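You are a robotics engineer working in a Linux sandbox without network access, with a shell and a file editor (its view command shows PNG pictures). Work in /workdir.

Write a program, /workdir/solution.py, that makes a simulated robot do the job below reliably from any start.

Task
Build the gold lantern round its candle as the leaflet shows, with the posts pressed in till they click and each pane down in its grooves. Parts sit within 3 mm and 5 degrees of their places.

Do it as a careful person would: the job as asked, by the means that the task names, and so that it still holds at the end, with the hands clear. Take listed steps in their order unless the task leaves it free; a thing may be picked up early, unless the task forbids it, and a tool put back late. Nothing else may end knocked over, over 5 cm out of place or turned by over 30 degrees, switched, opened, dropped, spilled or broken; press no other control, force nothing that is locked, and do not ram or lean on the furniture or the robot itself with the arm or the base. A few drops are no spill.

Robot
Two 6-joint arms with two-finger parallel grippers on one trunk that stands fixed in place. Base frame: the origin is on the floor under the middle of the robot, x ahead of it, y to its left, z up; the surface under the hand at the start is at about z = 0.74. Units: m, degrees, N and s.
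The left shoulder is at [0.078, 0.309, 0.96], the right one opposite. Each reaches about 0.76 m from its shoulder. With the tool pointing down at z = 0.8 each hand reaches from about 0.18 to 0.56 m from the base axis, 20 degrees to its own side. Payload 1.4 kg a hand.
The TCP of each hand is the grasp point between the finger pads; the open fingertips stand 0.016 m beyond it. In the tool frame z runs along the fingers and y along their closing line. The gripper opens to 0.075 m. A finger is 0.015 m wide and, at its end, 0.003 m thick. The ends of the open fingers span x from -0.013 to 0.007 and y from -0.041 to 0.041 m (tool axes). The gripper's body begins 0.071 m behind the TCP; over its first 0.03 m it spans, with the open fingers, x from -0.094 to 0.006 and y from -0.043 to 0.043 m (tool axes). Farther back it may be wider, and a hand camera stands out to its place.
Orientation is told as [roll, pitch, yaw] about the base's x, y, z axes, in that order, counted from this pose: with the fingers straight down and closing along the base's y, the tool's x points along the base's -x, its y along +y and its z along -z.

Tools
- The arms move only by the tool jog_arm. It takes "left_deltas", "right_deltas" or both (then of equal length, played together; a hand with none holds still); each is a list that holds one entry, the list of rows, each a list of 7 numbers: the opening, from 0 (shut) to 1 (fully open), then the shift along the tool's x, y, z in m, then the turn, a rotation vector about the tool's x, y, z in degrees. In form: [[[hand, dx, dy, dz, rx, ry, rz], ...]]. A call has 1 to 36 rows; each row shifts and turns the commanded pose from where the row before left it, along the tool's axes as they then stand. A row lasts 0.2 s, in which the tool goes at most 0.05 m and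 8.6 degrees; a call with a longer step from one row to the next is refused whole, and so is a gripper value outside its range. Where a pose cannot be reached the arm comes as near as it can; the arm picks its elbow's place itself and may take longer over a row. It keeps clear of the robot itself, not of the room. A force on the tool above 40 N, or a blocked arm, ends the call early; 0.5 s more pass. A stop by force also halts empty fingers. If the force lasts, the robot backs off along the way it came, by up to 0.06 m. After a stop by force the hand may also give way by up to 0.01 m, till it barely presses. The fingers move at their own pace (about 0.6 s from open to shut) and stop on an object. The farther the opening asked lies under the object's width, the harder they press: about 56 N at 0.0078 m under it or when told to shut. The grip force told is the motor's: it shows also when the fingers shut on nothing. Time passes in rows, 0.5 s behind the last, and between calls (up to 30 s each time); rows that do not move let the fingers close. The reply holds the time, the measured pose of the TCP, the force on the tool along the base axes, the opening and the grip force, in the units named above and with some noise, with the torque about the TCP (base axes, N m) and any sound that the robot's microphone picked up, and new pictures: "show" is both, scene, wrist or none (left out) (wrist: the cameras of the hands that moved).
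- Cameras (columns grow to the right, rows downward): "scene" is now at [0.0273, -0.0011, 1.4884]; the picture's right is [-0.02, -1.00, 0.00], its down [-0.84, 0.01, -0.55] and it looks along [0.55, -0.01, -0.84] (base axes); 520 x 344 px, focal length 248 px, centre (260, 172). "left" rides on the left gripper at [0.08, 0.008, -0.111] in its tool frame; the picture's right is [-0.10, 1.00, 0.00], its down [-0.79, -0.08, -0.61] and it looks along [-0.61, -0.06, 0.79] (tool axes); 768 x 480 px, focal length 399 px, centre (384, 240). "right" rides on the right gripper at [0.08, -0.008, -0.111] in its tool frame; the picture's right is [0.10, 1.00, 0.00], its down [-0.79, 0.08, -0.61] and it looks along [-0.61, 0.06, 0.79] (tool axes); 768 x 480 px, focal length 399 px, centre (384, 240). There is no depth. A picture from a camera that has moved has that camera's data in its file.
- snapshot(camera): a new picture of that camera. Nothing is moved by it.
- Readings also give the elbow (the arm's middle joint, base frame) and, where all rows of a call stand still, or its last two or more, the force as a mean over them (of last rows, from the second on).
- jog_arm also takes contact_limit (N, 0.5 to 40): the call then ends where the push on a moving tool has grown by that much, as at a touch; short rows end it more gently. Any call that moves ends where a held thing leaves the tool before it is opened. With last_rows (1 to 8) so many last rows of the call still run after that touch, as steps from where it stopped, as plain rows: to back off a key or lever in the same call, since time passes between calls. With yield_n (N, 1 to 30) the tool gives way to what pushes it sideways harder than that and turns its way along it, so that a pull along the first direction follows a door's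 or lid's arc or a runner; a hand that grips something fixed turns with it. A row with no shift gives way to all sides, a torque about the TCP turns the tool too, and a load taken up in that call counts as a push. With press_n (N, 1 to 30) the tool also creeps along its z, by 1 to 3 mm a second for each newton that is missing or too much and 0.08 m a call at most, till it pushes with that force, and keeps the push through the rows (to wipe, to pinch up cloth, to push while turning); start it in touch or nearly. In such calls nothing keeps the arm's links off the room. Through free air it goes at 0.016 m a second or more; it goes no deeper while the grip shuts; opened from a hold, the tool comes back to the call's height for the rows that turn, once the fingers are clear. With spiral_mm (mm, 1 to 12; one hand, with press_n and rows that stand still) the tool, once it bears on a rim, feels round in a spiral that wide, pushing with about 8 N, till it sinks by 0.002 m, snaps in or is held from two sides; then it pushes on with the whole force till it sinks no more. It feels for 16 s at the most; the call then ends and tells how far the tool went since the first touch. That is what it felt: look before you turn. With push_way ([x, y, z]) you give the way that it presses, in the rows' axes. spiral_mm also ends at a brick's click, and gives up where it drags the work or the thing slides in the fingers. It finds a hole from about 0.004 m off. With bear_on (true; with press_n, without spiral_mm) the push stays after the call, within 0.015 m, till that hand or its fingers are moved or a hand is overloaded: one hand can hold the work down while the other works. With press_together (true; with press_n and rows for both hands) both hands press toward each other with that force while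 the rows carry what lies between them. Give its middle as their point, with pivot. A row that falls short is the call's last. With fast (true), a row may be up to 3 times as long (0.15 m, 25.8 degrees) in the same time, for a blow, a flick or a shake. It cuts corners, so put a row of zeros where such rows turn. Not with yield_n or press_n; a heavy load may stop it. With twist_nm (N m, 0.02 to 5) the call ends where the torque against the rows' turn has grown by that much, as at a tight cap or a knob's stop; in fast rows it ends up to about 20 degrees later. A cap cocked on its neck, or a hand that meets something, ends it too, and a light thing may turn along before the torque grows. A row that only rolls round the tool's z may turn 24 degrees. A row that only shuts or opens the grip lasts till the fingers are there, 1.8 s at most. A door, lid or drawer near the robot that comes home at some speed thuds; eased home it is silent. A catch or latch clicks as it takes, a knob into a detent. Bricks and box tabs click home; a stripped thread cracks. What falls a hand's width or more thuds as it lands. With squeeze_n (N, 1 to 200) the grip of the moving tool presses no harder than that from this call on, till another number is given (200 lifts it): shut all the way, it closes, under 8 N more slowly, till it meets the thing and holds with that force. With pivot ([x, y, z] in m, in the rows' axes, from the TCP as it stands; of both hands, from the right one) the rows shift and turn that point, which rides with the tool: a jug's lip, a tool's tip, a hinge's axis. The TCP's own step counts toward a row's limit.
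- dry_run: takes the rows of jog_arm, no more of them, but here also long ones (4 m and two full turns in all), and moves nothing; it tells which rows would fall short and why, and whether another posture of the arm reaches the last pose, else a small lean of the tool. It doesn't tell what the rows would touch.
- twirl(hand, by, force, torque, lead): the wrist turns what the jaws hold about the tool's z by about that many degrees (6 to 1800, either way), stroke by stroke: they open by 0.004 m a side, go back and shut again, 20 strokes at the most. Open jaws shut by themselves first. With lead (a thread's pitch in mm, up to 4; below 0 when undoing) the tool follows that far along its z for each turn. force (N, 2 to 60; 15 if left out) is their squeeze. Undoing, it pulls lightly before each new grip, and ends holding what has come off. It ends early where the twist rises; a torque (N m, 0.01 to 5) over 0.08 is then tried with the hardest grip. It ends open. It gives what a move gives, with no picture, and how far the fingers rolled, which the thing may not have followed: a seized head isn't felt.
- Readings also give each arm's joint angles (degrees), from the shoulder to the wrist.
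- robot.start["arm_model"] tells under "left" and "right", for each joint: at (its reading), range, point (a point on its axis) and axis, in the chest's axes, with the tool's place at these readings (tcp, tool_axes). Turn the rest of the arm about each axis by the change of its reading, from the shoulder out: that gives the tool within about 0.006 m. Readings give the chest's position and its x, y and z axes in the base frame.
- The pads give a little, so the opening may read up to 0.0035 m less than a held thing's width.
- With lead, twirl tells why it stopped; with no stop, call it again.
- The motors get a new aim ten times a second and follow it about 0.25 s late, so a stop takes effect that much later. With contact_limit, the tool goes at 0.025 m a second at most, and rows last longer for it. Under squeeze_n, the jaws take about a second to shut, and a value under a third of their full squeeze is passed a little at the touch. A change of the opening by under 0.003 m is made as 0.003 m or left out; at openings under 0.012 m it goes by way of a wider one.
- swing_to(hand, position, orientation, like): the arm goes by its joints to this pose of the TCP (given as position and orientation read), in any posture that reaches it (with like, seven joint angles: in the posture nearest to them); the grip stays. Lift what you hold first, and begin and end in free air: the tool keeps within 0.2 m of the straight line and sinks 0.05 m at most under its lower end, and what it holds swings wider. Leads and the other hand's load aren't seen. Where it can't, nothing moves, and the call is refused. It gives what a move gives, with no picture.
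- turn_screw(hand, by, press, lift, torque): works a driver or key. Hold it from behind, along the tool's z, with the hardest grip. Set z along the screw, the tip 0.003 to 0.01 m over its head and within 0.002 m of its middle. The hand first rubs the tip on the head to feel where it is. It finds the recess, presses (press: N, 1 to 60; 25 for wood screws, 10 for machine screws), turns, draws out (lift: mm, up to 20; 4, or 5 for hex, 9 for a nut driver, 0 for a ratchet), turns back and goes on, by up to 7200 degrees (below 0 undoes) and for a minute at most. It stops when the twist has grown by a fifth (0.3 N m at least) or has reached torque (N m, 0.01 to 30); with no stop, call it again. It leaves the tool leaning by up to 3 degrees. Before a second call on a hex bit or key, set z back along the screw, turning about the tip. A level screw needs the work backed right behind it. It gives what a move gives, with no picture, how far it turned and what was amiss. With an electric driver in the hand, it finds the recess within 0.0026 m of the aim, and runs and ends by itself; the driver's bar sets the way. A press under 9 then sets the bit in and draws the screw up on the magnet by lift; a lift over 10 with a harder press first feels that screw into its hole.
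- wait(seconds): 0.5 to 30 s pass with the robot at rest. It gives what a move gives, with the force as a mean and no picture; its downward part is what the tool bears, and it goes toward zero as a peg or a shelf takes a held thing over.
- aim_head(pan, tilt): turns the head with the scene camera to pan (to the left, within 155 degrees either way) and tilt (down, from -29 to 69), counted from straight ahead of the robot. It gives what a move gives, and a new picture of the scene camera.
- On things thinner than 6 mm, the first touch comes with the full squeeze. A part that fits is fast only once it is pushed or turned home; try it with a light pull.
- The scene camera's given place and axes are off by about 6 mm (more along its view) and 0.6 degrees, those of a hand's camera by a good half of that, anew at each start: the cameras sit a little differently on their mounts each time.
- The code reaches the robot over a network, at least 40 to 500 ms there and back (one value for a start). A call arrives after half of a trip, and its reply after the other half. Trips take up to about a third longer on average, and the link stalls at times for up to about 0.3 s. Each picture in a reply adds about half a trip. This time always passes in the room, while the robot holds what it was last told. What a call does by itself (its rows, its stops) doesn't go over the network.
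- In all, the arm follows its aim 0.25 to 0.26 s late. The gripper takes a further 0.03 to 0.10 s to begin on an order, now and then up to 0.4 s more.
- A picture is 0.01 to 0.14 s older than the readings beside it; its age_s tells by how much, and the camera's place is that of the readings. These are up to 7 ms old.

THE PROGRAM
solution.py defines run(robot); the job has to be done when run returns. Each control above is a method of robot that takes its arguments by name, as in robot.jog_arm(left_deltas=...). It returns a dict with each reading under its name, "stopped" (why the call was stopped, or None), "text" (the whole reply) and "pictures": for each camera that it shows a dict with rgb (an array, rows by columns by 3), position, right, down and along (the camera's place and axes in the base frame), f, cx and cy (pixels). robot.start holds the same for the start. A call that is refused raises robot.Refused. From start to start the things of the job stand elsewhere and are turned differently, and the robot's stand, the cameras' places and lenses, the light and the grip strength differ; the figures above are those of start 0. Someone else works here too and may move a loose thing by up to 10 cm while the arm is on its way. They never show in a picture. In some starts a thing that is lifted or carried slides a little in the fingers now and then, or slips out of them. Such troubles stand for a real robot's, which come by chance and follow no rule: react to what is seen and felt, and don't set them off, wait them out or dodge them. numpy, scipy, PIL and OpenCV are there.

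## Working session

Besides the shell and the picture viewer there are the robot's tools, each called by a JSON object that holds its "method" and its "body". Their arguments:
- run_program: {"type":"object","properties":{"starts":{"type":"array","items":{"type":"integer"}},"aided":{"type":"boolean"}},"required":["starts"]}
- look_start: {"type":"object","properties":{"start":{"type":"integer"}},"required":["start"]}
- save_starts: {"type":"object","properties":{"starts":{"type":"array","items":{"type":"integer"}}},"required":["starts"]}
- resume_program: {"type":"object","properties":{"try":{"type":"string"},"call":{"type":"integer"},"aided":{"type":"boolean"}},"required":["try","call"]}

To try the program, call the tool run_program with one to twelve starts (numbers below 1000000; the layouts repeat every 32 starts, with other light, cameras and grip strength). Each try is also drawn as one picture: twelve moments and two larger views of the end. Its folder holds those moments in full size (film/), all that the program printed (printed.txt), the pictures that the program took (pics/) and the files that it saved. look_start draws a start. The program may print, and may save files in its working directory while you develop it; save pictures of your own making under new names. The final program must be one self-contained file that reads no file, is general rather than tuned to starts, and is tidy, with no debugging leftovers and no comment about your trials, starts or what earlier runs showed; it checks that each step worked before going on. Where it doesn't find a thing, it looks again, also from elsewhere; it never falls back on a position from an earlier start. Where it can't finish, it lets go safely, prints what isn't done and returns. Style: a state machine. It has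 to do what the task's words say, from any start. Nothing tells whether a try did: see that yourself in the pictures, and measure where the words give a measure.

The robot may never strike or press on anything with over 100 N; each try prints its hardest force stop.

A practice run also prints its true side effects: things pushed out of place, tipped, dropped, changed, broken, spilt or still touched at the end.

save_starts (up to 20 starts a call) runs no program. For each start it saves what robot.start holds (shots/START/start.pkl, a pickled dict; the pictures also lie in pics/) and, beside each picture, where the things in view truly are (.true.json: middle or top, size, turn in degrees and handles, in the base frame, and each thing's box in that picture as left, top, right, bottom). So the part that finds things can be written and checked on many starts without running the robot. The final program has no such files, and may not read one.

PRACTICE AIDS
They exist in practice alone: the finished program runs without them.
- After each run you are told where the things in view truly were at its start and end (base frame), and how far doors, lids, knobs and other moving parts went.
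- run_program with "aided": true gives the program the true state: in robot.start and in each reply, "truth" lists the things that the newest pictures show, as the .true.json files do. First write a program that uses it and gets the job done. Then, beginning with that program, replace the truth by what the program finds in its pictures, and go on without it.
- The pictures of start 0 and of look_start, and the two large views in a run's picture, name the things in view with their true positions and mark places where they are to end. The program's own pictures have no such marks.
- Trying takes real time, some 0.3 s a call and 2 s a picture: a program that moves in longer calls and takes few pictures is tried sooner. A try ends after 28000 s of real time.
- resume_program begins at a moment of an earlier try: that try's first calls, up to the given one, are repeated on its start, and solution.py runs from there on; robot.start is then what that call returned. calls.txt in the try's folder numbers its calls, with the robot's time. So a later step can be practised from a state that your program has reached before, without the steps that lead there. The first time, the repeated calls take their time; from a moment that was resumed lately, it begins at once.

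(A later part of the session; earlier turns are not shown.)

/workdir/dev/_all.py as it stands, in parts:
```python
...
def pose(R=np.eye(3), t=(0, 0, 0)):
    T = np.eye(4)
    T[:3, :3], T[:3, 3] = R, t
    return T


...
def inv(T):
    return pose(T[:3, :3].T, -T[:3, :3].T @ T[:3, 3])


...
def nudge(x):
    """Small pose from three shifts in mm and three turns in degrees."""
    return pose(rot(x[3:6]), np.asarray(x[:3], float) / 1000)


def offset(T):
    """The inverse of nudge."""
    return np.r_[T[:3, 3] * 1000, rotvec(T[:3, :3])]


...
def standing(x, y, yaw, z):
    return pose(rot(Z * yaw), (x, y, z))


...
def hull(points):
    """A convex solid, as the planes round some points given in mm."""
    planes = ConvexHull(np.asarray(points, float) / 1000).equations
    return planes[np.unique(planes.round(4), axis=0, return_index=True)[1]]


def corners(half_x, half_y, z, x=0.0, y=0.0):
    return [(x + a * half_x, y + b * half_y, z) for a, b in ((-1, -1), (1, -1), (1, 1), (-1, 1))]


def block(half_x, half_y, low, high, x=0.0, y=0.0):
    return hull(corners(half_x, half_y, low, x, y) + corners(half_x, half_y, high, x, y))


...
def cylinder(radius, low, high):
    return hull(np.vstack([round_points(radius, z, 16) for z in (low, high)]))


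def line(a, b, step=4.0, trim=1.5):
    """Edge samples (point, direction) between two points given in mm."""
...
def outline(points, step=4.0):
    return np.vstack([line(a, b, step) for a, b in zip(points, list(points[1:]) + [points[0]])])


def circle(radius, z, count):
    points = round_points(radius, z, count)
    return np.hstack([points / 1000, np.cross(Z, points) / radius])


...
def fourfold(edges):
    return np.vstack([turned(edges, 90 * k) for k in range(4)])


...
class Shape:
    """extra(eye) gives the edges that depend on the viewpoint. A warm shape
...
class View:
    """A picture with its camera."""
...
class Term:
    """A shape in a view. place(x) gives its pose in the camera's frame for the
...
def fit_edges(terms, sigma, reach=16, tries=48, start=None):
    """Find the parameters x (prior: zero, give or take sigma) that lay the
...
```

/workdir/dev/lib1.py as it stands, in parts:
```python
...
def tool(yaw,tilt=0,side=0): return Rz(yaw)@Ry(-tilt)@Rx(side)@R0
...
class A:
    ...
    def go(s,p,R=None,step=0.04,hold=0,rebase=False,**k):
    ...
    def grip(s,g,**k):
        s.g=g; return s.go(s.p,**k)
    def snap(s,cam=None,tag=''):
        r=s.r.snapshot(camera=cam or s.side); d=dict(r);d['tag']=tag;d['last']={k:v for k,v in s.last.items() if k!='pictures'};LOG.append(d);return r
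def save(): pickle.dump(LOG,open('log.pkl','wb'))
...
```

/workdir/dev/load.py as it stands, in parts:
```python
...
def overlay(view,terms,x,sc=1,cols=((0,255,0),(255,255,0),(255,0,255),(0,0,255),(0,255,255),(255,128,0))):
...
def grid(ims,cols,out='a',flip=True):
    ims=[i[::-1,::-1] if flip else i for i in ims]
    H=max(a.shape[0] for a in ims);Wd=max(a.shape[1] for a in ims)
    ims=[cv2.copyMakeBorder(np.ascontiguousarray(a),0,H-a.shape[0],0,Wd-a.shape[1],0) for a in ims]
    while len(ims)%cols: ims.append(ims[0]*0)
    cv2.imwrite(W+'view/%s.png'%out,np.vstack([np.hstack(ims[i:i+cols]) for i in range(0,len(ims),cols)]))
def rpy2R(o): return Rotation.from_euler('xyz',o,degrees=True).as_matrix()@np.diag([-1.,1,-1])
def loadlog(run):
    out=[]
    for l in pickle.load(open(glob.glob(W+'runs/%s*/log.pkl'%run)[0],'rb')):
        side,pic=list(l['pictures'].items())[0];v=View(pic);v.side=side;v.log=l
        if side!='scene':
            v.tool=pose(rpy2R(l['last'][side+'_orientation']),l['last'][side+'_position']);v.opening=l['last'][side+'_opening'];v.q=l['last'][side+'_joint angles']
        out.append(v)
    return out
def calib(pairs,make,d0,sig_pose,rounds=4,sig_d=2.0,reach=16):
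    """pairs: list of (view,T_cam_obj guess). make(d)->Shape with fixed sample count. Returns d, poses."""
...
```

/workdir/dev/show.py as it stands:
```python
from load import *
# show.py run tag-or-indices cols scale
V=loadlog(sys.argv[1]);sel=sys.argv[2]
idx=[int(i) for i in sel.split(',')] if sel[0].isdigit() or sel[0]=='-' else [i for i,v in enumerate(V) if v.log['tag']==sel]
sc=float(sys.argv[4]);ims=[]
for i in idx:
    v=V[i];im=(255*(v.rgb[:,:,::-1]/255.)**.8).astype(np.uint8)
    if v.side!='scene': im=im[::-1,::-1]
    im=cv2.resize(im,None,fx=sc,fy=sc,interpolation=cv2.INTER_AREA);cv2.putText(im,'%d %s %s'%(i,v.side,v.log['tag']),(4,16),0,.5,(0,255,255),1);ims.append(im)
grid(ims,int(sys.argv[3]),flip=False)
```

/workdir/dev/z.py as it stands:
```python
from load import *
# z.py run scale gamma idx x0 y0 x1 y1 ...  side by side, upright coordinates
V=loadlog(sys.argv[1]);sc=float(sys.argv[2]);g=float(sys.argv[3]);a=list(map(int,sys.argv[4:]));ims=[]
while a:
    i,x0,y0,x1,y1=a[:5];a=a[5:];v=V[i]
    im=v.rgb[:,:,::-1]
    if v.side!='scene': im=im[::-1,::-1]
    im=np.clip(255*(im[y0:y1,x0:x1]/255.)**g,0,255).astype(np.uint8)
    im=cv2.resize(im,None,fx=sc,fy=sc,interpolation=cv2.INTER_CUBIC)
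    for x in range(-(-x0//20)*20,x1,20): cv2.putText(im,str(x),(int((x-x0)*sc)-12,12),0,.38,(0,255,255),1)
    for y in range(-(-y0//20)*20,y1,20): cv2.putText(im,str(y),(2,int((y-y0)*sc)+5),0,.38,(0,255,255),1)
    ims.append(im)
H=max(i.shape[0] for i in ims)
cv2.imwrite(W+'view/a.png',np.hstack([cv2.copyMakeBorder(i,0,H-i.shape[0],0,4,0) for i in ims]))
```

View /workdir/view/a.png

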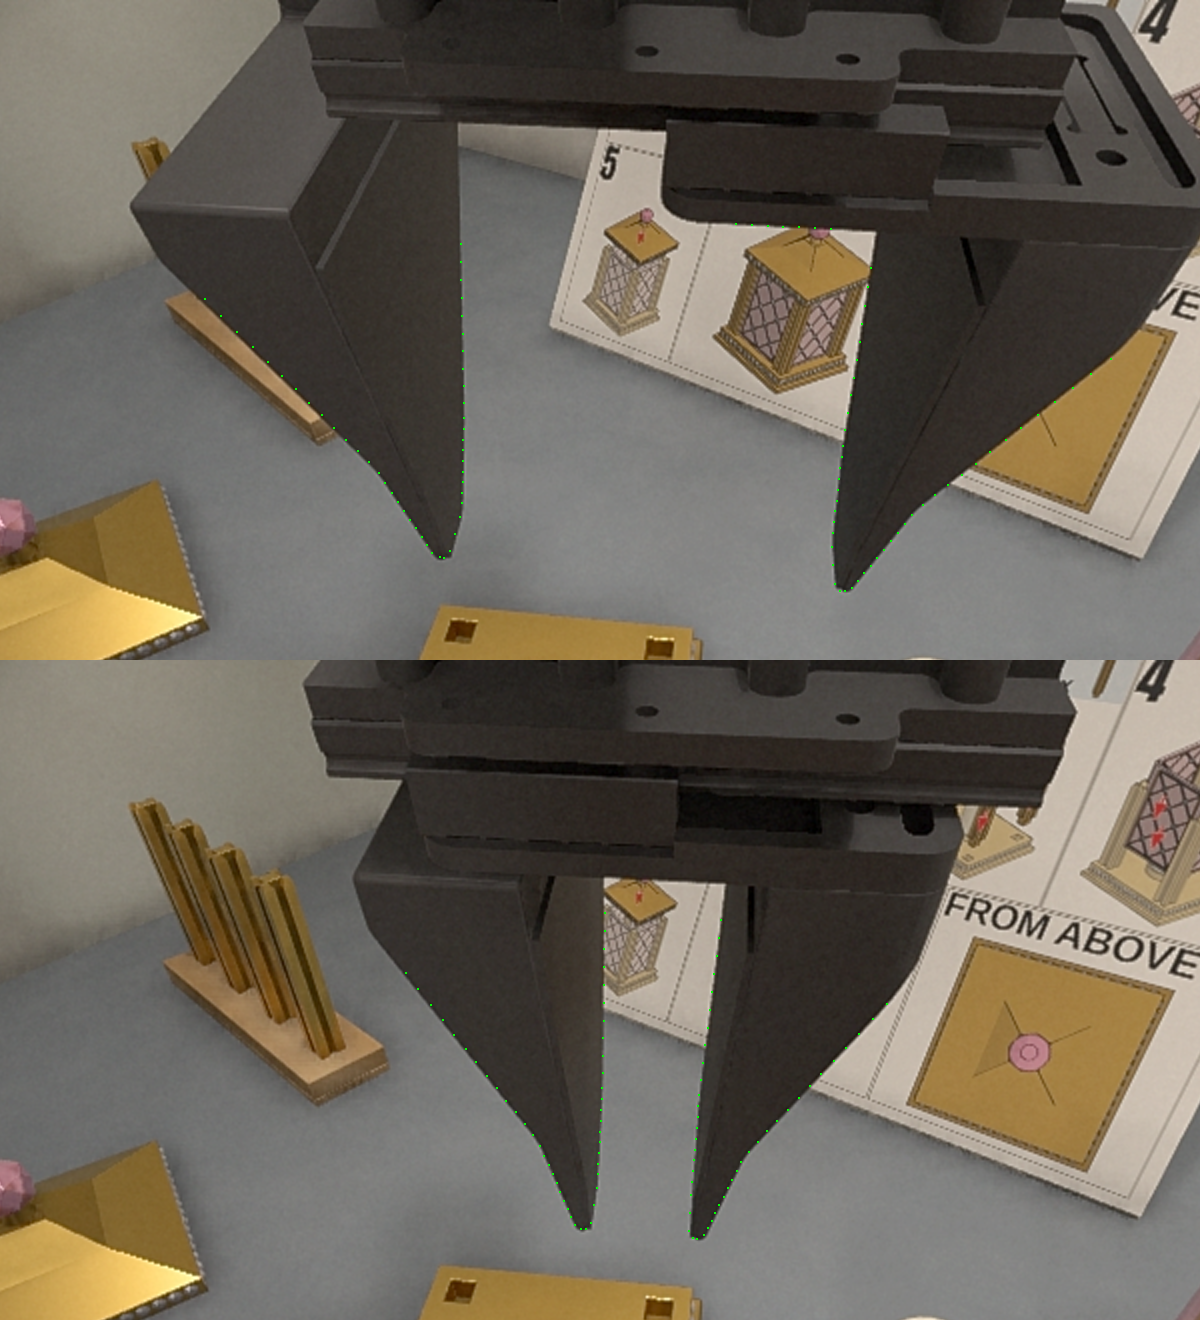

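```bash
cd /workdir; cat > src/22_gripper.py <<'E'
def gripper_shape(side, opening):
    """A gripper in its tool frame. The left one mirrors the right one."""
    half, mirror = opening * 500, 1 if side == "right" else -1
    solids, edges = [block(50, 45, -101, -69, x=-44), block(4, 30, -70, -61, 1, -mirror * (half - 5))], []
    for sign in (-1, 1):
        def at(x, y, z):
            return x, sign * (y + half), z
        root = [at(6.8, 7.6, -12), at(6.8, 0.5, -12), at(-28, 0.6, -12), at(-28, 7.6, -12)]
        solids.append(hull(root + [at(x, y, 15.5) for x in (6.8, -4.6) for y in (0, 2.7)]))
        solids.append(hull(root + [at(x, y, z) for x in (6.8, -62) for y in (3, 25) for z in (-51, -68)]))
        edges += [line(at(6.8, 2.65, 15.2), at(6.8, 7.6, -12), 2.8),
                  line(at(6.8, 7.6, -12), at(6.8, 22.7, -48), 3),
                  line(at(-4.6, 0, 15.2), at(-18.2, 0.1, 0), 2.4),
                  line(at(-18.2, 0.1, 0), at(-40.2, 1.6, -25), 3.5),
                  line(at(6.8, 0.5, 15.2), at(6.8, 2.2, 15.2), 0.5, 0.2),
                  line(at(6.8, 0, 15.2), at(-4.6, 0, 15.2), 3.3)]
    if opening > 0.05:
        edges.append(line((4.3, mirror * (28 - half), -61.3), (4.3, mirror * (14 - half), -61.3), 1.5))
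    return Shape(solids), Shape([], edges)


E
cat > dev/t6.py <<'E'
from load import *
out={'left':[],'right':[]};ims=[]
for s in range(32):
    d=pickle.load(open(f'../shots/{s}/start.pkl','rb'))
    for side in out:
        v=View(d['pictures'][side]);tool=pose(rpy2R(d[side+'_orientation']),d[side+'_position']);M=inv(tool)@v.camera
        Mn=M.copy();Mn[:3,3]=[.0805,.008*(1 if side=='left' else -1),-.1105]
        t=Term(v,gripper_shape(side,d[side+'_opening'])[1],lambda x:inv(Mn@nudge(x)),name='f')
        f=fit_edges([t],[4,4,4,.4,.4,.4],reach=40,tries=200)
        Mt=Mn@nudge(f.x);out[side].append(np.r_[(Mt[:3,3]-Mn[:3,3])*1000,f.x[3:],(M[:3,3]-Mn[:3,3])*1000,f.shares['f']])
        if f.shares['f']<.8: ims.append(overlay(v,[t],f.x))
for side in out:
    a=np.array(out[side]);print(a[:12]);print('mean',a.mean(0));print('std',a.std(0),'min share',a[:,-1].min())
print(np.sqrt(np.diag(f.covariance)),len(ims))
if ims: grid(ims[:4],2)
E
cd dev; time python3 t6.py
```

```text
[[-3.5   1.06  3.03  0.08 -0.06 -0.18 -0.3   0.19  0.45  1.  ]
 [-0.99  0.96  3.96  0.37  0.01  0.06 -0.21  0.04  0.18  1.  ]
 [-0.13  6.44 -2.11 -0.12 -0.01 -0.24 -0.4   0.08  0.56  1.  ]
 [ 0.65 -1.99 -5.34 -0.02 -0.15 -0.16  0.09 -0.53  0.4   1.  ]
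 [ 0.06 -0.17  4.3   0.07  0.06  0.3  -0.3  -0.07  0.24  1.  ]
 [ 1.33  2.49 -1.    0.01  0.16  0.34 -0.51 -0.29 -0.09  1.  ]
 [-0.35  2.76 -0.75  0.03  0.05  0.07  0.2   0.1   0.23  1.  ]
 [ 0.7  -1.92 -0.11  0.12 -0.04  0.07 -0.11 -0.71  0.16  1.  ]
 [ 0.95  4.7  -2.45  0.01  0.03  0.02  0.09 -0.28  0.23  0.99]
 [-4.39 -0.91  0.84 -0.06 -0.06 -0.24  0.28 -0.27  0.47  1.  ]
 [ 5.69  2.9  -4.05 -0.21  0.05 -0.21  0.16 -0.77  0.43  1.  ]
 [ 7.56 -1.79 -2.9  -0.   -0.07  0.17 -0.2   0.1   0.24  1.  ]]
mean [ 0.5   0.42 -0.26 -0.04 -0.01 -0.01 -0.06 -0.09  0.33  1.  ]
std [2.5  2.41 2.95 0.16 0.09 0.19 0.32 0.3  0.22 0.01] min share 0.9805825242718447
[[-1.9   4.15  3.1   0.02  0.09 -0.07  0.78  1.05 -0.07  0.99]
 [ 1.61  2.65 -4.07  0.4   0.2  -0.   -1.31  0.82 -0.4   1.  ]
 [-2.18  3.35  6.45  0.25  0.08 -0.16  1.49  0.35 -0.27  1.  ]
 [-3.45  2.54  3.37 -0.3   0.24  0.29 -1.08 -0.19 -0.46  1.  ]
 [-0.45 -0.37  1.55 -0.03  0.04 -0.01  0.39  1.11 -0.65  1.  ]
 [-3.15 -1.82  3.97 -0.17  0.03 -0.06 -0.74  1.13 -0.58  1.  ]
 [ 5.38  1.23 -6.51  0.08  0.15  0.28  1.   -0.27 -0.05  1.  ]
 [ 2.67  1.71 -5.62  0.12  0.06  0.17 -1.11  0.16 -0.61  0.99]
 [ 1.24 -1.69 -1.04  0.07  0.11  0.01 -0.01 -0.73 -0.18  1.  ]
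 [ 5.88 -2.77 -5.26 -0.    0.04  0.21  0.57 -1.6  -0.29  0.99]
 [ 2.63 -0.86  1.08 -0.08 -0.14 -0.29 -1.14 -0.6  -0.14  1.  ]
 [ 2.24  0.35 -2.12  0.14 -0.02 -0.12  1.3   0.13 -0.44  1.  ]]
mean [ 0.45  0.65  0.12  0.01  0.06  0.02  0.1   0.21 -0.29  1.  ]
std [2.79 1.63 3.2  0.16 0.09 0.16 1.01 0.91 0.17 0.01] min share 0.9611650485436893
[0.84 0.4  0.21 0.2  0.31 0.15] 0
real	0m1.506s
user	0m1.566s
sys	0m0.113s
```

```bash
cd /workdir; cat >> dev/load.py <<'E'
def mounts(start):
    d=pickle.load(open(W+f'shots/{start}/start.pkl','rb')) if isinstance(start,int) else start;o={}
    for side in('left','right'):
        v=View(d['pictures'][side]);tool=pose(rpy2R(d[side+'_orientation']),d[side+'_position']);M=inv(tool)@v.camera
        M[:3,3]=[.0805,.008*(1 if side=='left' else -1),-.1105]
        t=Term(v,gripper_shape(side,d[side+'_opening'])[1],lambda x:inv(M@nudge(x)),name='f')
        o[side]=M@nudge(fit_edges([t],[4,4,4,.3,.3,.3],reach=40,tries=200).x)
    return o
E
cat > dev/t2.py <<'E'
from load import *
V=loadlog('005');V=[v for i,v in enumerate(V) if i not in(8,14)];Ms=mounts(6)
def make(d):
    a,h,s,w,ro,ri,hf,zb,zr=d
    return Shape([block(68,68,0,hf),block(a,a,hf,h),cylinder(ro,h,zr)],
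      [fourfold(np.vstack([line((-a,a,h),(a,a,h),a/15.),line((-68,68,zb),(68,68,zb),5),line((a,a,hf),(a,a,h),(h-hf)/4),outline(corners(w,w,h,s,s),w/2.5)])),circle(ro,zr,40),circle(ri,zr,40),circle(ro+.01,h,40)],warm=True)
B=standing(.363,-.038,-152,.74)
d,Ts=calib([(v,inv(v.tool@Ms[v.side])@B) for v in V],make,[63,19,48,6.3,25,22.5,5,1,29],[6,6,6,3,3,3],rounds=14,sig_d=np.array(1.0))
ims=[]
for v,T in zip(V,Ts):
    cam=B@inv(T);E=inv(v.tool)@cam@inv(Ms[v.side])
    print(v.side,'tool-frame err',offset(E),'world',v.tool[:3,:3]@offset(E)[:3],v.tool[:3,:3]@offset(E)[3:],v.q)
    ims.append(overlay(v,[Term(v,make(d),lambda x:T)],0,3)[:840,450:1800])
grid([ims[i] for i in (3,4)],1)
E
cd dev; time python3 t2.py
```

```text
[63.24 19.3  48.29  6.36 25.   22.41  5.    0.76 28.62] 0.92
[63.3  19.43 48.36  6.39 25.   22.44  5.    0.78 28.66] 0.93
[63.32 19.47 48.38  6.39 25.   22.45  5.    0.79 28.67] 0.93
[63.32 19.49 48.39  6.39 25.   22.45  5.    0.81 28.67] 0.93
[63.33 19.49 48.39  6.39 25.   22.45  5.    0.81 28.67] 0.93
[63.32 19.49 48.38  6.39 25.   22.45  5.    0.81 28.67] 0.93
[63.33 19.49 48.39  6.39 25.   22.46  5.    0.81 28.67] 0.93
[63.34 19.49 48.4   6.4  25.01 22.46  5.    0.79 28.67] 0.93
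[63.33 19.49 48.39  6.4  25.   22.46  5.    0.8  28.67] 0.93
[63.34 19.49 48.4   6.4  25.01 22.46  5.    0.79 28.68] 0.93
[63.33 19.49 48.39  6.39 25.   22.45  5.    0.82 28.67] 0.93
[63.32 19.49 48.38  6.39 25.   22.45  5.    0.82 28.67] 0.93
[63.26 19.49 48.33  6.37 25.01 22.43  5.    0.82 28.74] 0.93
[63.22 19.47 48.3   6.36 25.01 22.41  5.    0.83 28.74] 0.93
right tool-frame err [ 2.44 -0.15 -2.78 -1.84  0.48  0.13] world [-2.11 -1.96  2.32] [1.11 1.54 0.19] [42.3, 12.6, 0.0, 96.5, 61.1, 90.3, 2.4]
right tool-frame err [ 1.03 -0.06 -1.38 -1.96  0.14  0.19] world [-0.76 -0.71  1.38] [ 1.41  1.37 -0.18] [40.9, 40.4, 0.0, 67.9, 71.5, 90.2, 0.9]
right tool-frame err [ 4.03 -0.75 -2.25 -1.63  0.24 -0.19] world [-3.01 -3.5   0.76] [0.98 1.13 0.74] [41.0, 12.8, 0.0, 118.7, 28.8, 90.2, 1.1]
right tool-frame err [ 3.89 -1.   -2.69 -1.6   0.13 -0.39] world [-2.97 -3.79  0.4 ] [0.83 0.86 1.13] [41.1, 11.3, 0.0, 134.1, 4.7, 90.5, 1.1]
right tool-frame err [ 3.31 -2.46 -1.14 -1.83  0.12 -0.03] world [-1.07 -4.11  0.53] [1.29 1.25 0.36] [41.0, 36.4, 0.0, 95.0, 38.3, 90.3, 0.9]
right tool-frame err [ 2.25 -2.52 -1.27 -1.47  1.59 -0.05] world [-2.42 -2.53  0.87] [1.43 1.6  0.3 ] [39.7, 33.4, 0.0, 90.8, 48.2, 96.3, 38.9]
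right tool-frame err [ 3.69  0.12 -0.62 -1.1  -1.35  0.35] world [-0.13 -3.74 -0.01] [ 1.35  1.14 -0.17] [42.2, 31.5, 0.0, 86.6, 55.6, 82.7, -47.3]
right tool-frame err [ 2.11  2.13  2.38 -0.5  -2.21  0.61] world [-0.79 -2.89 -2.39] [ 1.66  1.54 -0.61] [46.9, 32.6, 0.0, 80.8, 66.6, 89.9, -73.0]
left tool-frame err [ 0.06 -1.37 -3.69 -0.45 -0.75 -0.7 ] world [-1.9  -0.19  3.44] [-0.34 -0.69  0.81] [49.6, 22.8, 0.0, 104.4, 32.8, 93.2, 8.8]
left tool-frame err [ 0.51 -0.89 -3.37 -0.49 -0.76 -0.84] world [-2.2   0.7   2.66] [-0.49 -0.58  0.97] [50.5, 21.4, 0.0, 120.7, 8.1, 95.3, 9.1]
left tool-frame err [-0.01 -2.4  -1.87 -0.58 -0.8  -0.53] world [-1.79 -1.64  1.83] [-0.15 -0.93  0.62] [48.1, 47.6, 0.0, 75.3, 47.2, 91.7, 7.9]
left tool-frame err [ 1.67 -2.54 -1.77  0.23 -0.99 -0.53] world [-1.97 -2.53  1.45] [-0.32 -0.99  0.48] [46.9, 45.5, 0.0, 70.7, 57.1, 97.3, 46.1]
left tool-frame err [-1.6  -1.81 -1.17 -0.98  0.43 -0.43] world [-1.8  -1.38  1.43] [ 0.44 -0.89  0.59] [49.1, 44.2, 0.0, 65.3, 63.0, 83.5, -40.2]
real	0m3.945s
user	0m3.869s
sys	0m0.300s
```

View /workdir/view/a.png

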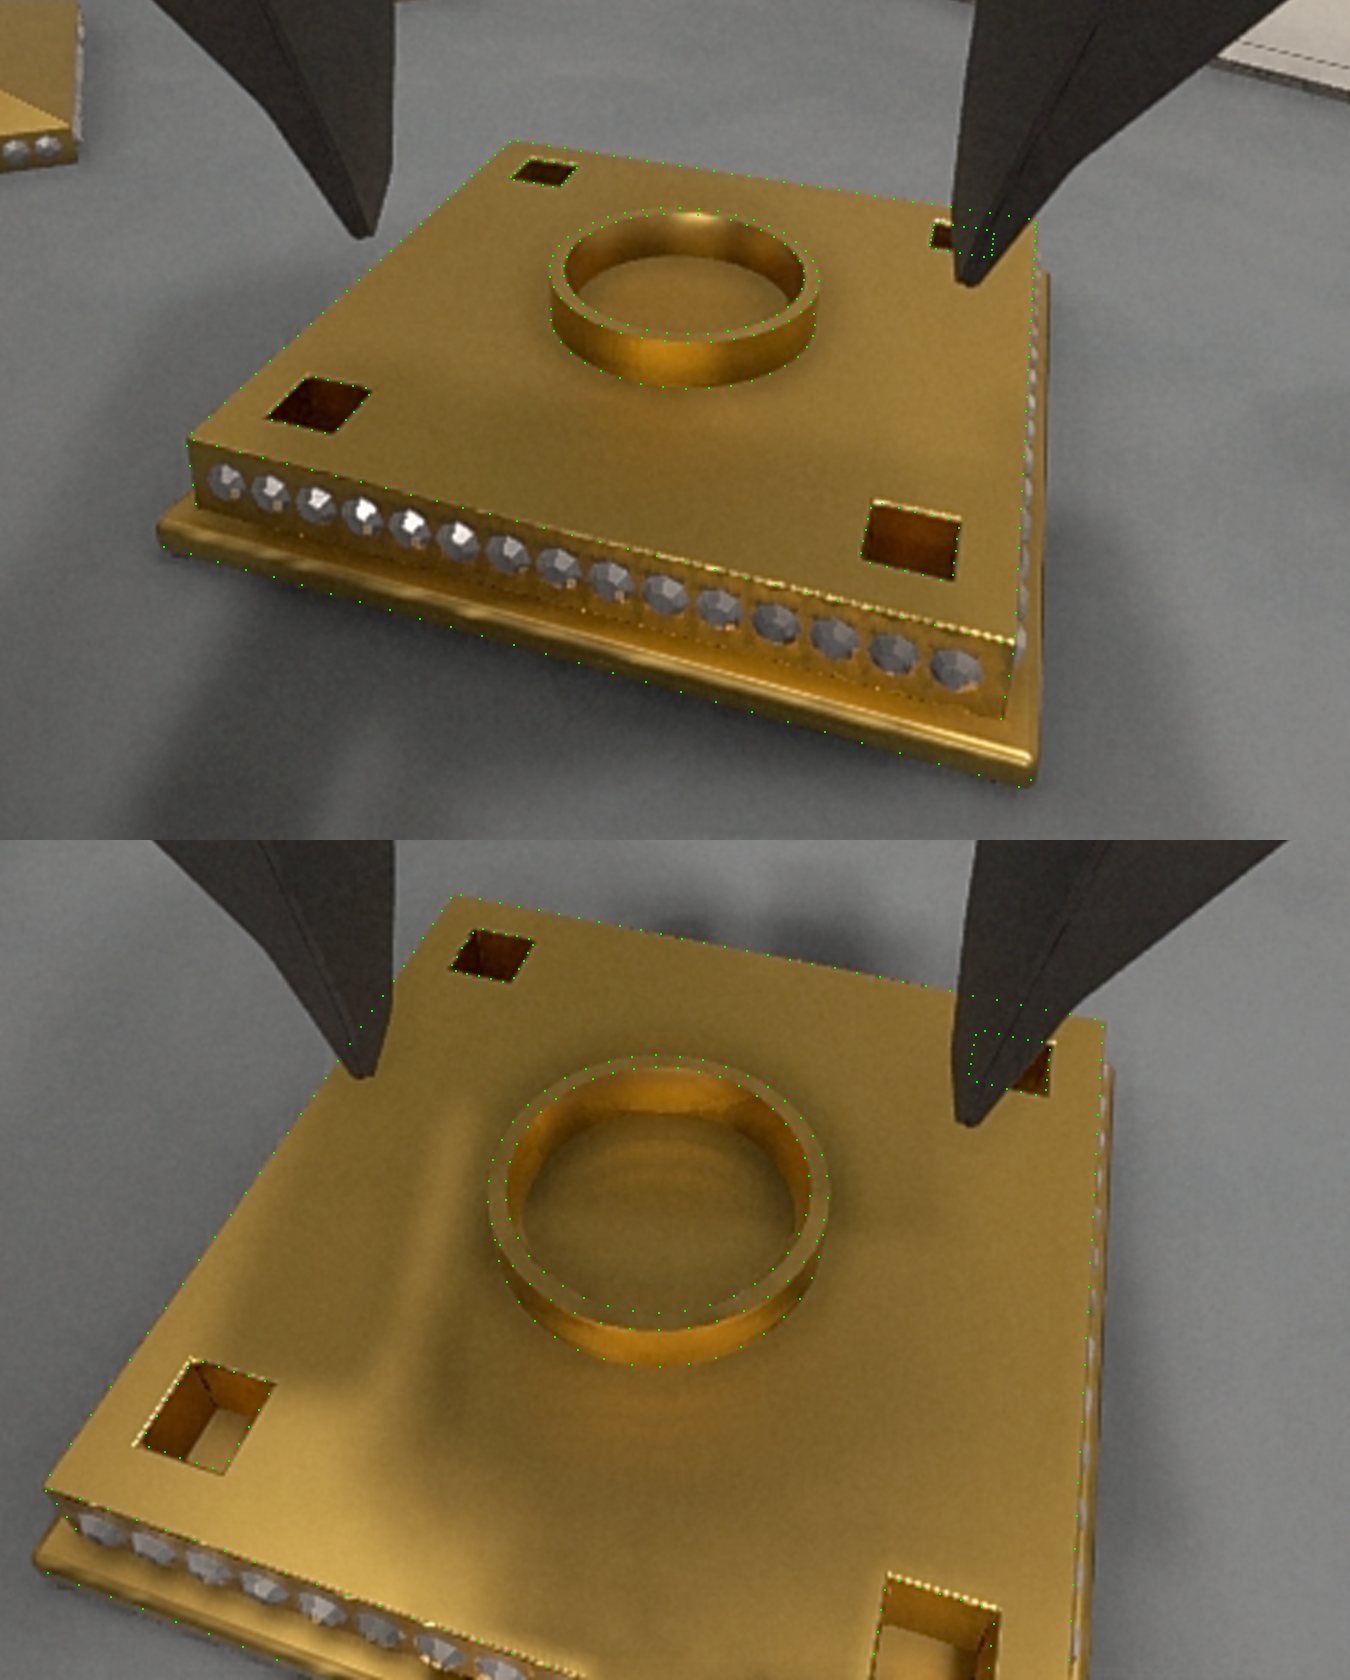

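```bash
cd /workdir; cat > dev/exp5.py <<'E'
def run(robot):
    L=A(robot,'left');R=A(robot,'right')
    p=np.array([0.279,0.23,0.80]);T=tool(-21,10)
    L.go(p+[0,0,0.12],T);L.snap(tag='roof')
    L.go(p+[-0.03,0,0.04],tool(-21,20));L.snap(tag='roof')
    L.go(p+[0,0,0.05],tool(20,10));L.snap(tag='roof')
    L.g=0.7
    L.go(p+[0,0,0.05],T)
    L.go(p+[-0.002,0.002,0.005],T);L.snap(tag='roof')
    L.grip(0);L.snap(tag='held')
    L.go(p+[0,0,0.06],step=0.01);L.snap(tag='held')
    L.go([0.33,0.12,0.97],tool(-30,10));print(robot.wait(seconds=1)['left_ft_force']);L.snap(tag='held')
    R.go([0.28,-0.10,0.9],tool(70,30))
    R.go([0.30,-0.03,0.84],tool(70,55));R.snap(tag='held')
    L.go([0.33,0.12,0.95],tool(-30,10,-50));R.snap(tag='held');L.snap(tag='held')
    R.go([0.29,-0.06,0.88],tool(70,45));R.snap(tag='held')
    L.go([0.33,0.12,0.97],tool(-30,10))
    L.go(p+[0,0,0.06],T);L.go(p+[-0.002,0.002,0.005],step=.01);L.grip(0.7);L.go(p+[0,0,0.15])
    R.go([0.28,-0.15,0.97],tool(30,10))
    # panes
    R.go([0.31,-0.34,0.93],tool(16,15));R.snap(tag='panes')
    R.go([0.31,-0.34,0.87],tool(16,25));R.snap(tag='panes')
    R.go([0.35,-0.39,0.93],tool(60,10));R.snap(tag='panes')
    p=np.array([0.381,-0.325,0.85])
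    R.g=0.4
    R.go(p+[0,0,0.1],tool(106,0));R.snap(tag='panes')
    R.go(p+[0,0,0.005],tool(106,0))
    R.grip(0)
    R.go(p+[0,0,0.12],step=0.02)
    R.go([0.33,-0.1,0.97],tool(20,10));R.snap(tag='pane')
    R.go([0.33,-0.0,0.96],tool(20,10));
    L.go([0.33,0.2,0.95],tool(-80,35));L.snap(tag='pane')
    L.go([0.33,0.09,0.90],tool(-90,35));L.snap(tag='pane')
    L.go([0.33,0.2,0.95],tool(-80,35))
    save()
E
cat dev/kin_.py dev/lib1.py dev/exp5.py > solution.py
```

```text
(no output)
```

{"method": "run_program", "body": {"starts": [6]}}

```text
start 6: the program ran to its end; ended at 62 s after 49 calls; force stops 0; side effects: lantern pane is still touched; picture: runs/008_start6/film.png
truly, at the start (base frame, m): lantern base middle [0.363, -0.038, 0.754], turned -152.0 degrees; lantern candle middle [0.444, -0.173, 0.78], turned 25.0 degrees; lantern roof middle [0.279, 0.23, 0.776], turned -21.0 degrees; trellis pane middle [0.381, -0.325, 0.804], turned -74.0 degrees; trellis pane middle [0.429, -0.312, 0.804], turned -74.0 degrees; trellis pane middle [0.477, -0.298, 0.804], turned -74.0 degrees; trellis pane middle [0.525, -0.285, 0.804], turned -74.0 degrees; lantern post middle [0.501, 0.422, 0.813], turned -98.0 degrees; lantern post middle [0.492, 0.363, 0.813], turned -98.0 degrees; lantern post middle [0.484, 0.303, 0.813], turned -98.0 degrees; lantern post middle [0.475, 0.244, 0.813], turned -98.0 degrees; slotted block middle [0.453, -0.305, 0.753], turned -74.0 degrees; post block middle [0.488, 0.333, 0.75], turned -98.0 degrees
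truly, at the end (base frame, m): lantern base middle [0.363, -0.038, 0.754], turned -152.0 degrees; lantern candle middle [0.444, -0.173, 0.78], turned 25.0 degrees; lantern roof middle [0.278, 0.231, 0.776], turned -21.0 degrees; trellis pane middle [0.33, 0.001, 0.907], turned -159.0 degrees; trellis pane middle [0.429, -0.312, 0.804], turned -74.0 degrees; trellis pane middle [0.477, -0.298, 0.804], turned -74.0 degrees; trellis pane middle [0.525, -0.285, 0.804], turned -74.0 degrees; lantern post middle [0.501, 0.422, 0.813], turned -98.0 degrees; lantern post middle [0.492, 0.363, 0.813], turned -98.0 degrees; lantern post middle [0.484, 0.303, 0.813], turned -98.0 degrees; lantern post middle [0.475, 0.244, 0.813], turned -98.0 degrees; post block middle [0.488, 0.333, 0.75], turned -98.0 degrees; slotted block middle [0.453, -0.305, 0.753], turned -74.0 degrees; lantern leaflet middle [0.732, -0.02, 0.873], turned -90.0 degrees
6  2.5 -2.8] [ 0.4  0.5 -0.2] F [-1.8, 0.7, -3.4] op 0.0276 59.0 None t 15.9 
[-1.0, 0.8, -2.0]
r cmd [ 0.28 -0.1   0.9 ] err [ 0.9 -1.  -0.8] [-0.5  0.1 -0.3] F [0.4, 0.0, 0.1] op 0.075 0.0 None t 20.8 
r cmd [ 0.3  -0.03  0.84] err [ 1.7 -0.4  1.1] [ 0.1 -0.  -0.2] F [-0.3, -0.2, 0.2] op 0.075 0.1 None t 22.4 
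l cmd [0.33 0.12 0.95] err [ 1.4  2.7 -5. ] [ 1.3 -0.7 -0.1] F [0.7, 0.5, -1.3] op 0.0276 59.9 None t 24.9 
r cmd [ 0.29 -0.06  0.88] err [-0.7  0.7 -1.7] [0.2 0.1 0.2] F [0.0, 0.8, -0.5] op 0.075 0.0 None t 26.9 
l cmd [0.33 0.12 0.97] err [-1.1  1.5 -4.4] [ 0.4  0.8 -0. ] F [0.7, -0.6, -1.5] op 0.0276 59.2 None t 29.5 
l cmd [0.279 0.23  0.86 ] err [-2.   0.8 -0.7] [0.3 0.5 0.2] F [1.6, -1.7, -1.9] op 0.0276 59.4 None t 31.3 
l cmd [0.277 0.232 0.805] err [-1.6  0.9  0.9] [0.3 0.2 0.2] F [-0.4, 0.2, 1.6] op 0.0276 58.2 None t 33.2 
l cmd [0.277 0.232 0.805] err [-0.9  0.3  0.1] [ 0.1 -0.   0.2] F [-0.5, -0.2, 0.5] op 0.0527 0.0 None t 34.4 
l cmd [0.279 0.23  0.95 ] err [-1.4  0.4 -2.2] [0.1 0.2 0.2] F [-1.5, 1.3, -1.0] op 0.0527 0.0 None t 35.9 
r cmd [ 0.28 -0.15  0.97] err [-1.4 -0.3 -0.5] [0.2 0.1 0.2] F [-0.2, 0.5, -0.3] op 0.075 0.0 None t 38.1 
r cmd [ 0.31 -0.34  0.93] err [0.1 0.2 1.6] [-0.2 -0.1 -0.1] F [-0.2, 0.6, 0.4] op 0.075 0.1 None t 39.9 
r cmd [ 0.31 -0.34  0.87] err [ 0.1 -0.3  1.2] [-0.2  0.  -0.1] F [1.7, 0.5, -1.1] op 0.075 0.0 None t 41.6 
r cmd [ 0.35 -0.39  0.93] err [-0.9  1.2 -0.1] [0.3 0.1 0. ] F [-1.0, 0.7, -1.3] op 0.075 0.1 None t 44.0 
r cmd [ 0.381 -0.325  0.95 ] err [-1.1  0.4 -0.9] [ 0.4  0.  -0.2] F [0.2, 0.5, 0.0] op 0.0301 0.0 None t 46.3 
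r cmd [ 0.381 -0.325  0.855] err [0.8 1.2 1.8] [ 0.4 -0.4 -0.1] F [-0.2, 0.3, 0.3] op 0.0301 0.1 None t 48.0 
r cmd [ 0.381 -0.325  0.855] err [-1.3  0.2  0.4] [ 0.   0.3 -0.3] F [-0.4, -0.6, 0.3] op 0.0031 59.2 None t 49.2 
r cmd [ 0.381 -0.325  0.97 ] err [-1.4  0.4 -3.1] [-0.   0.4  0. ] F [0.9, 0.3, -0.8] op 0.0031 59.4 None t 51.2 
r cmd [ 0.33 -0.1   0.97] err [-1.4 -1.1 -1.4] [-0.   0.3 -0.1] F [-1.5, 0.1, -0.6] op 0.0031 59.4 None t 54.1 
r cmd [ 0.33 -0.    0.96] err [-1.3 -0.5 -0.9] [ 0.2  0.2 -0.1] F [-2.1, -3.3, -2.5] op 0.0031 59.1 None t 55.9 
l cmd [0.33 0.2  0.95] err [-1.2 -0.5 -0.2] [ 0.  -0.1  0.1] F [-1.2, 0.4, -0.8] op 0.0527 0.1 None t 58.3 
l cmd [0.33 0.09 0.9 ] err [-2.5  1.2  0. ] [-0.   0.2 -0. ] F [-2.6, 1.0, -0.2] op 0.0527 0.1 None t 60.3 
l cmd [0.33 0.2  0.95] err [-1.2  0.1 -1.1] [0.2 0.1 0.1] F [-2.0, -0.8, -0.7] op 0.0527 0.1 None t 62.2
```

```bash
cd /workdir/dev; python3 show.py 008 1,3,4,6,7,8,10,12,13,15,16,17 3 0.8
```

```text
(no output)
```

View /workdir/view/a.png

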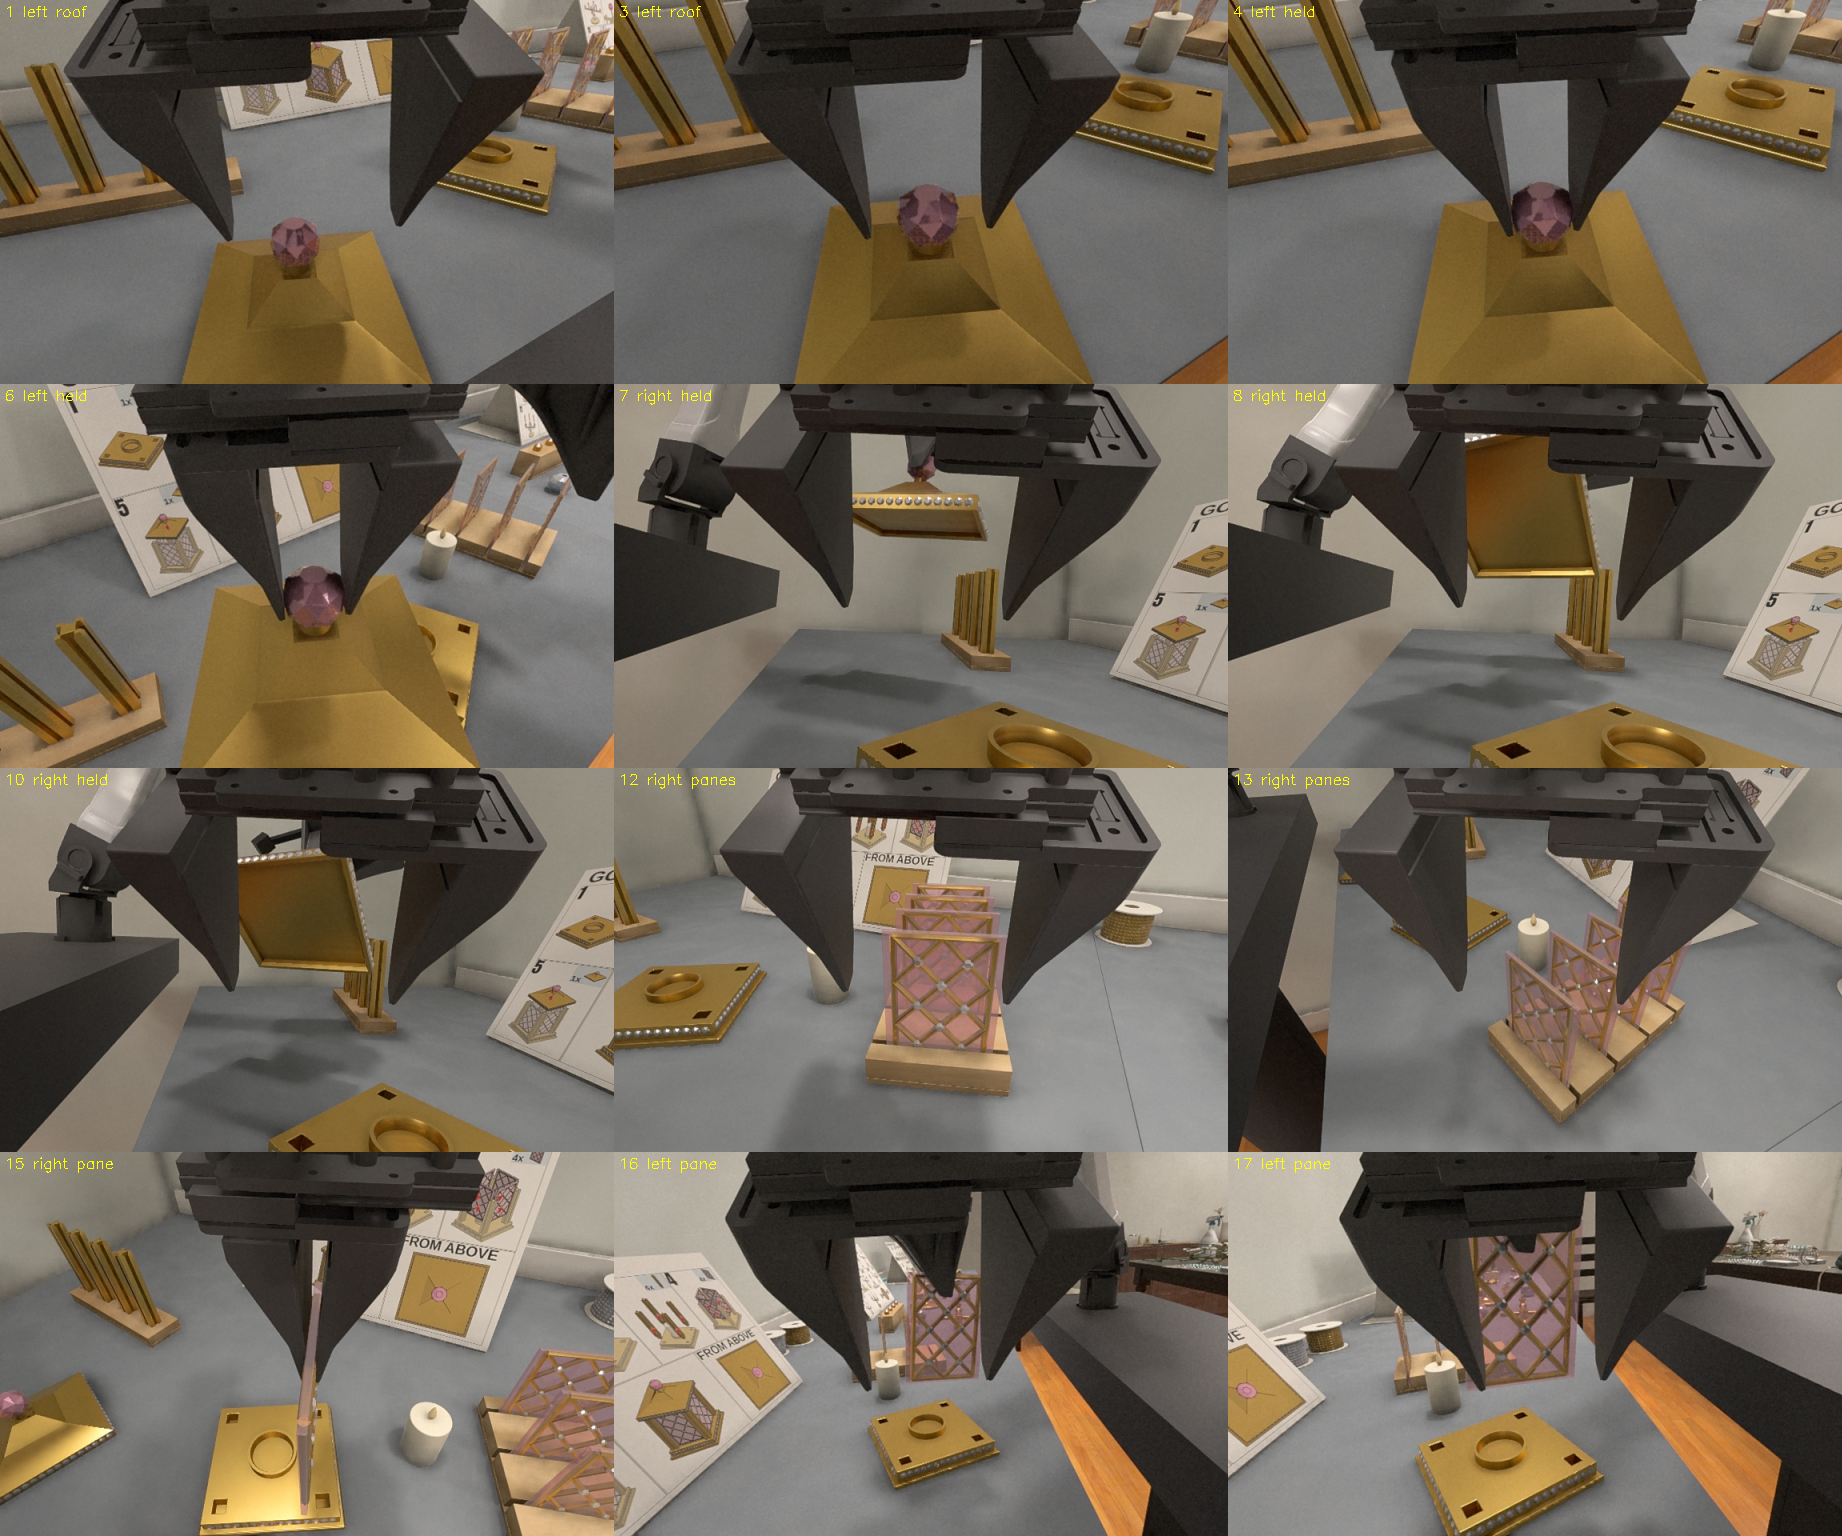

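```bash
cd /workdir/dev; python3 z.py 008 5 0.7 17 290 90 450 320 7 290 110 480 210; cp ../view/a.png ../view/b.png;  python3 z.py 008 5 0.7 12 320 130 510 400 13 330 180 500 440
```

```text
(no output)
```

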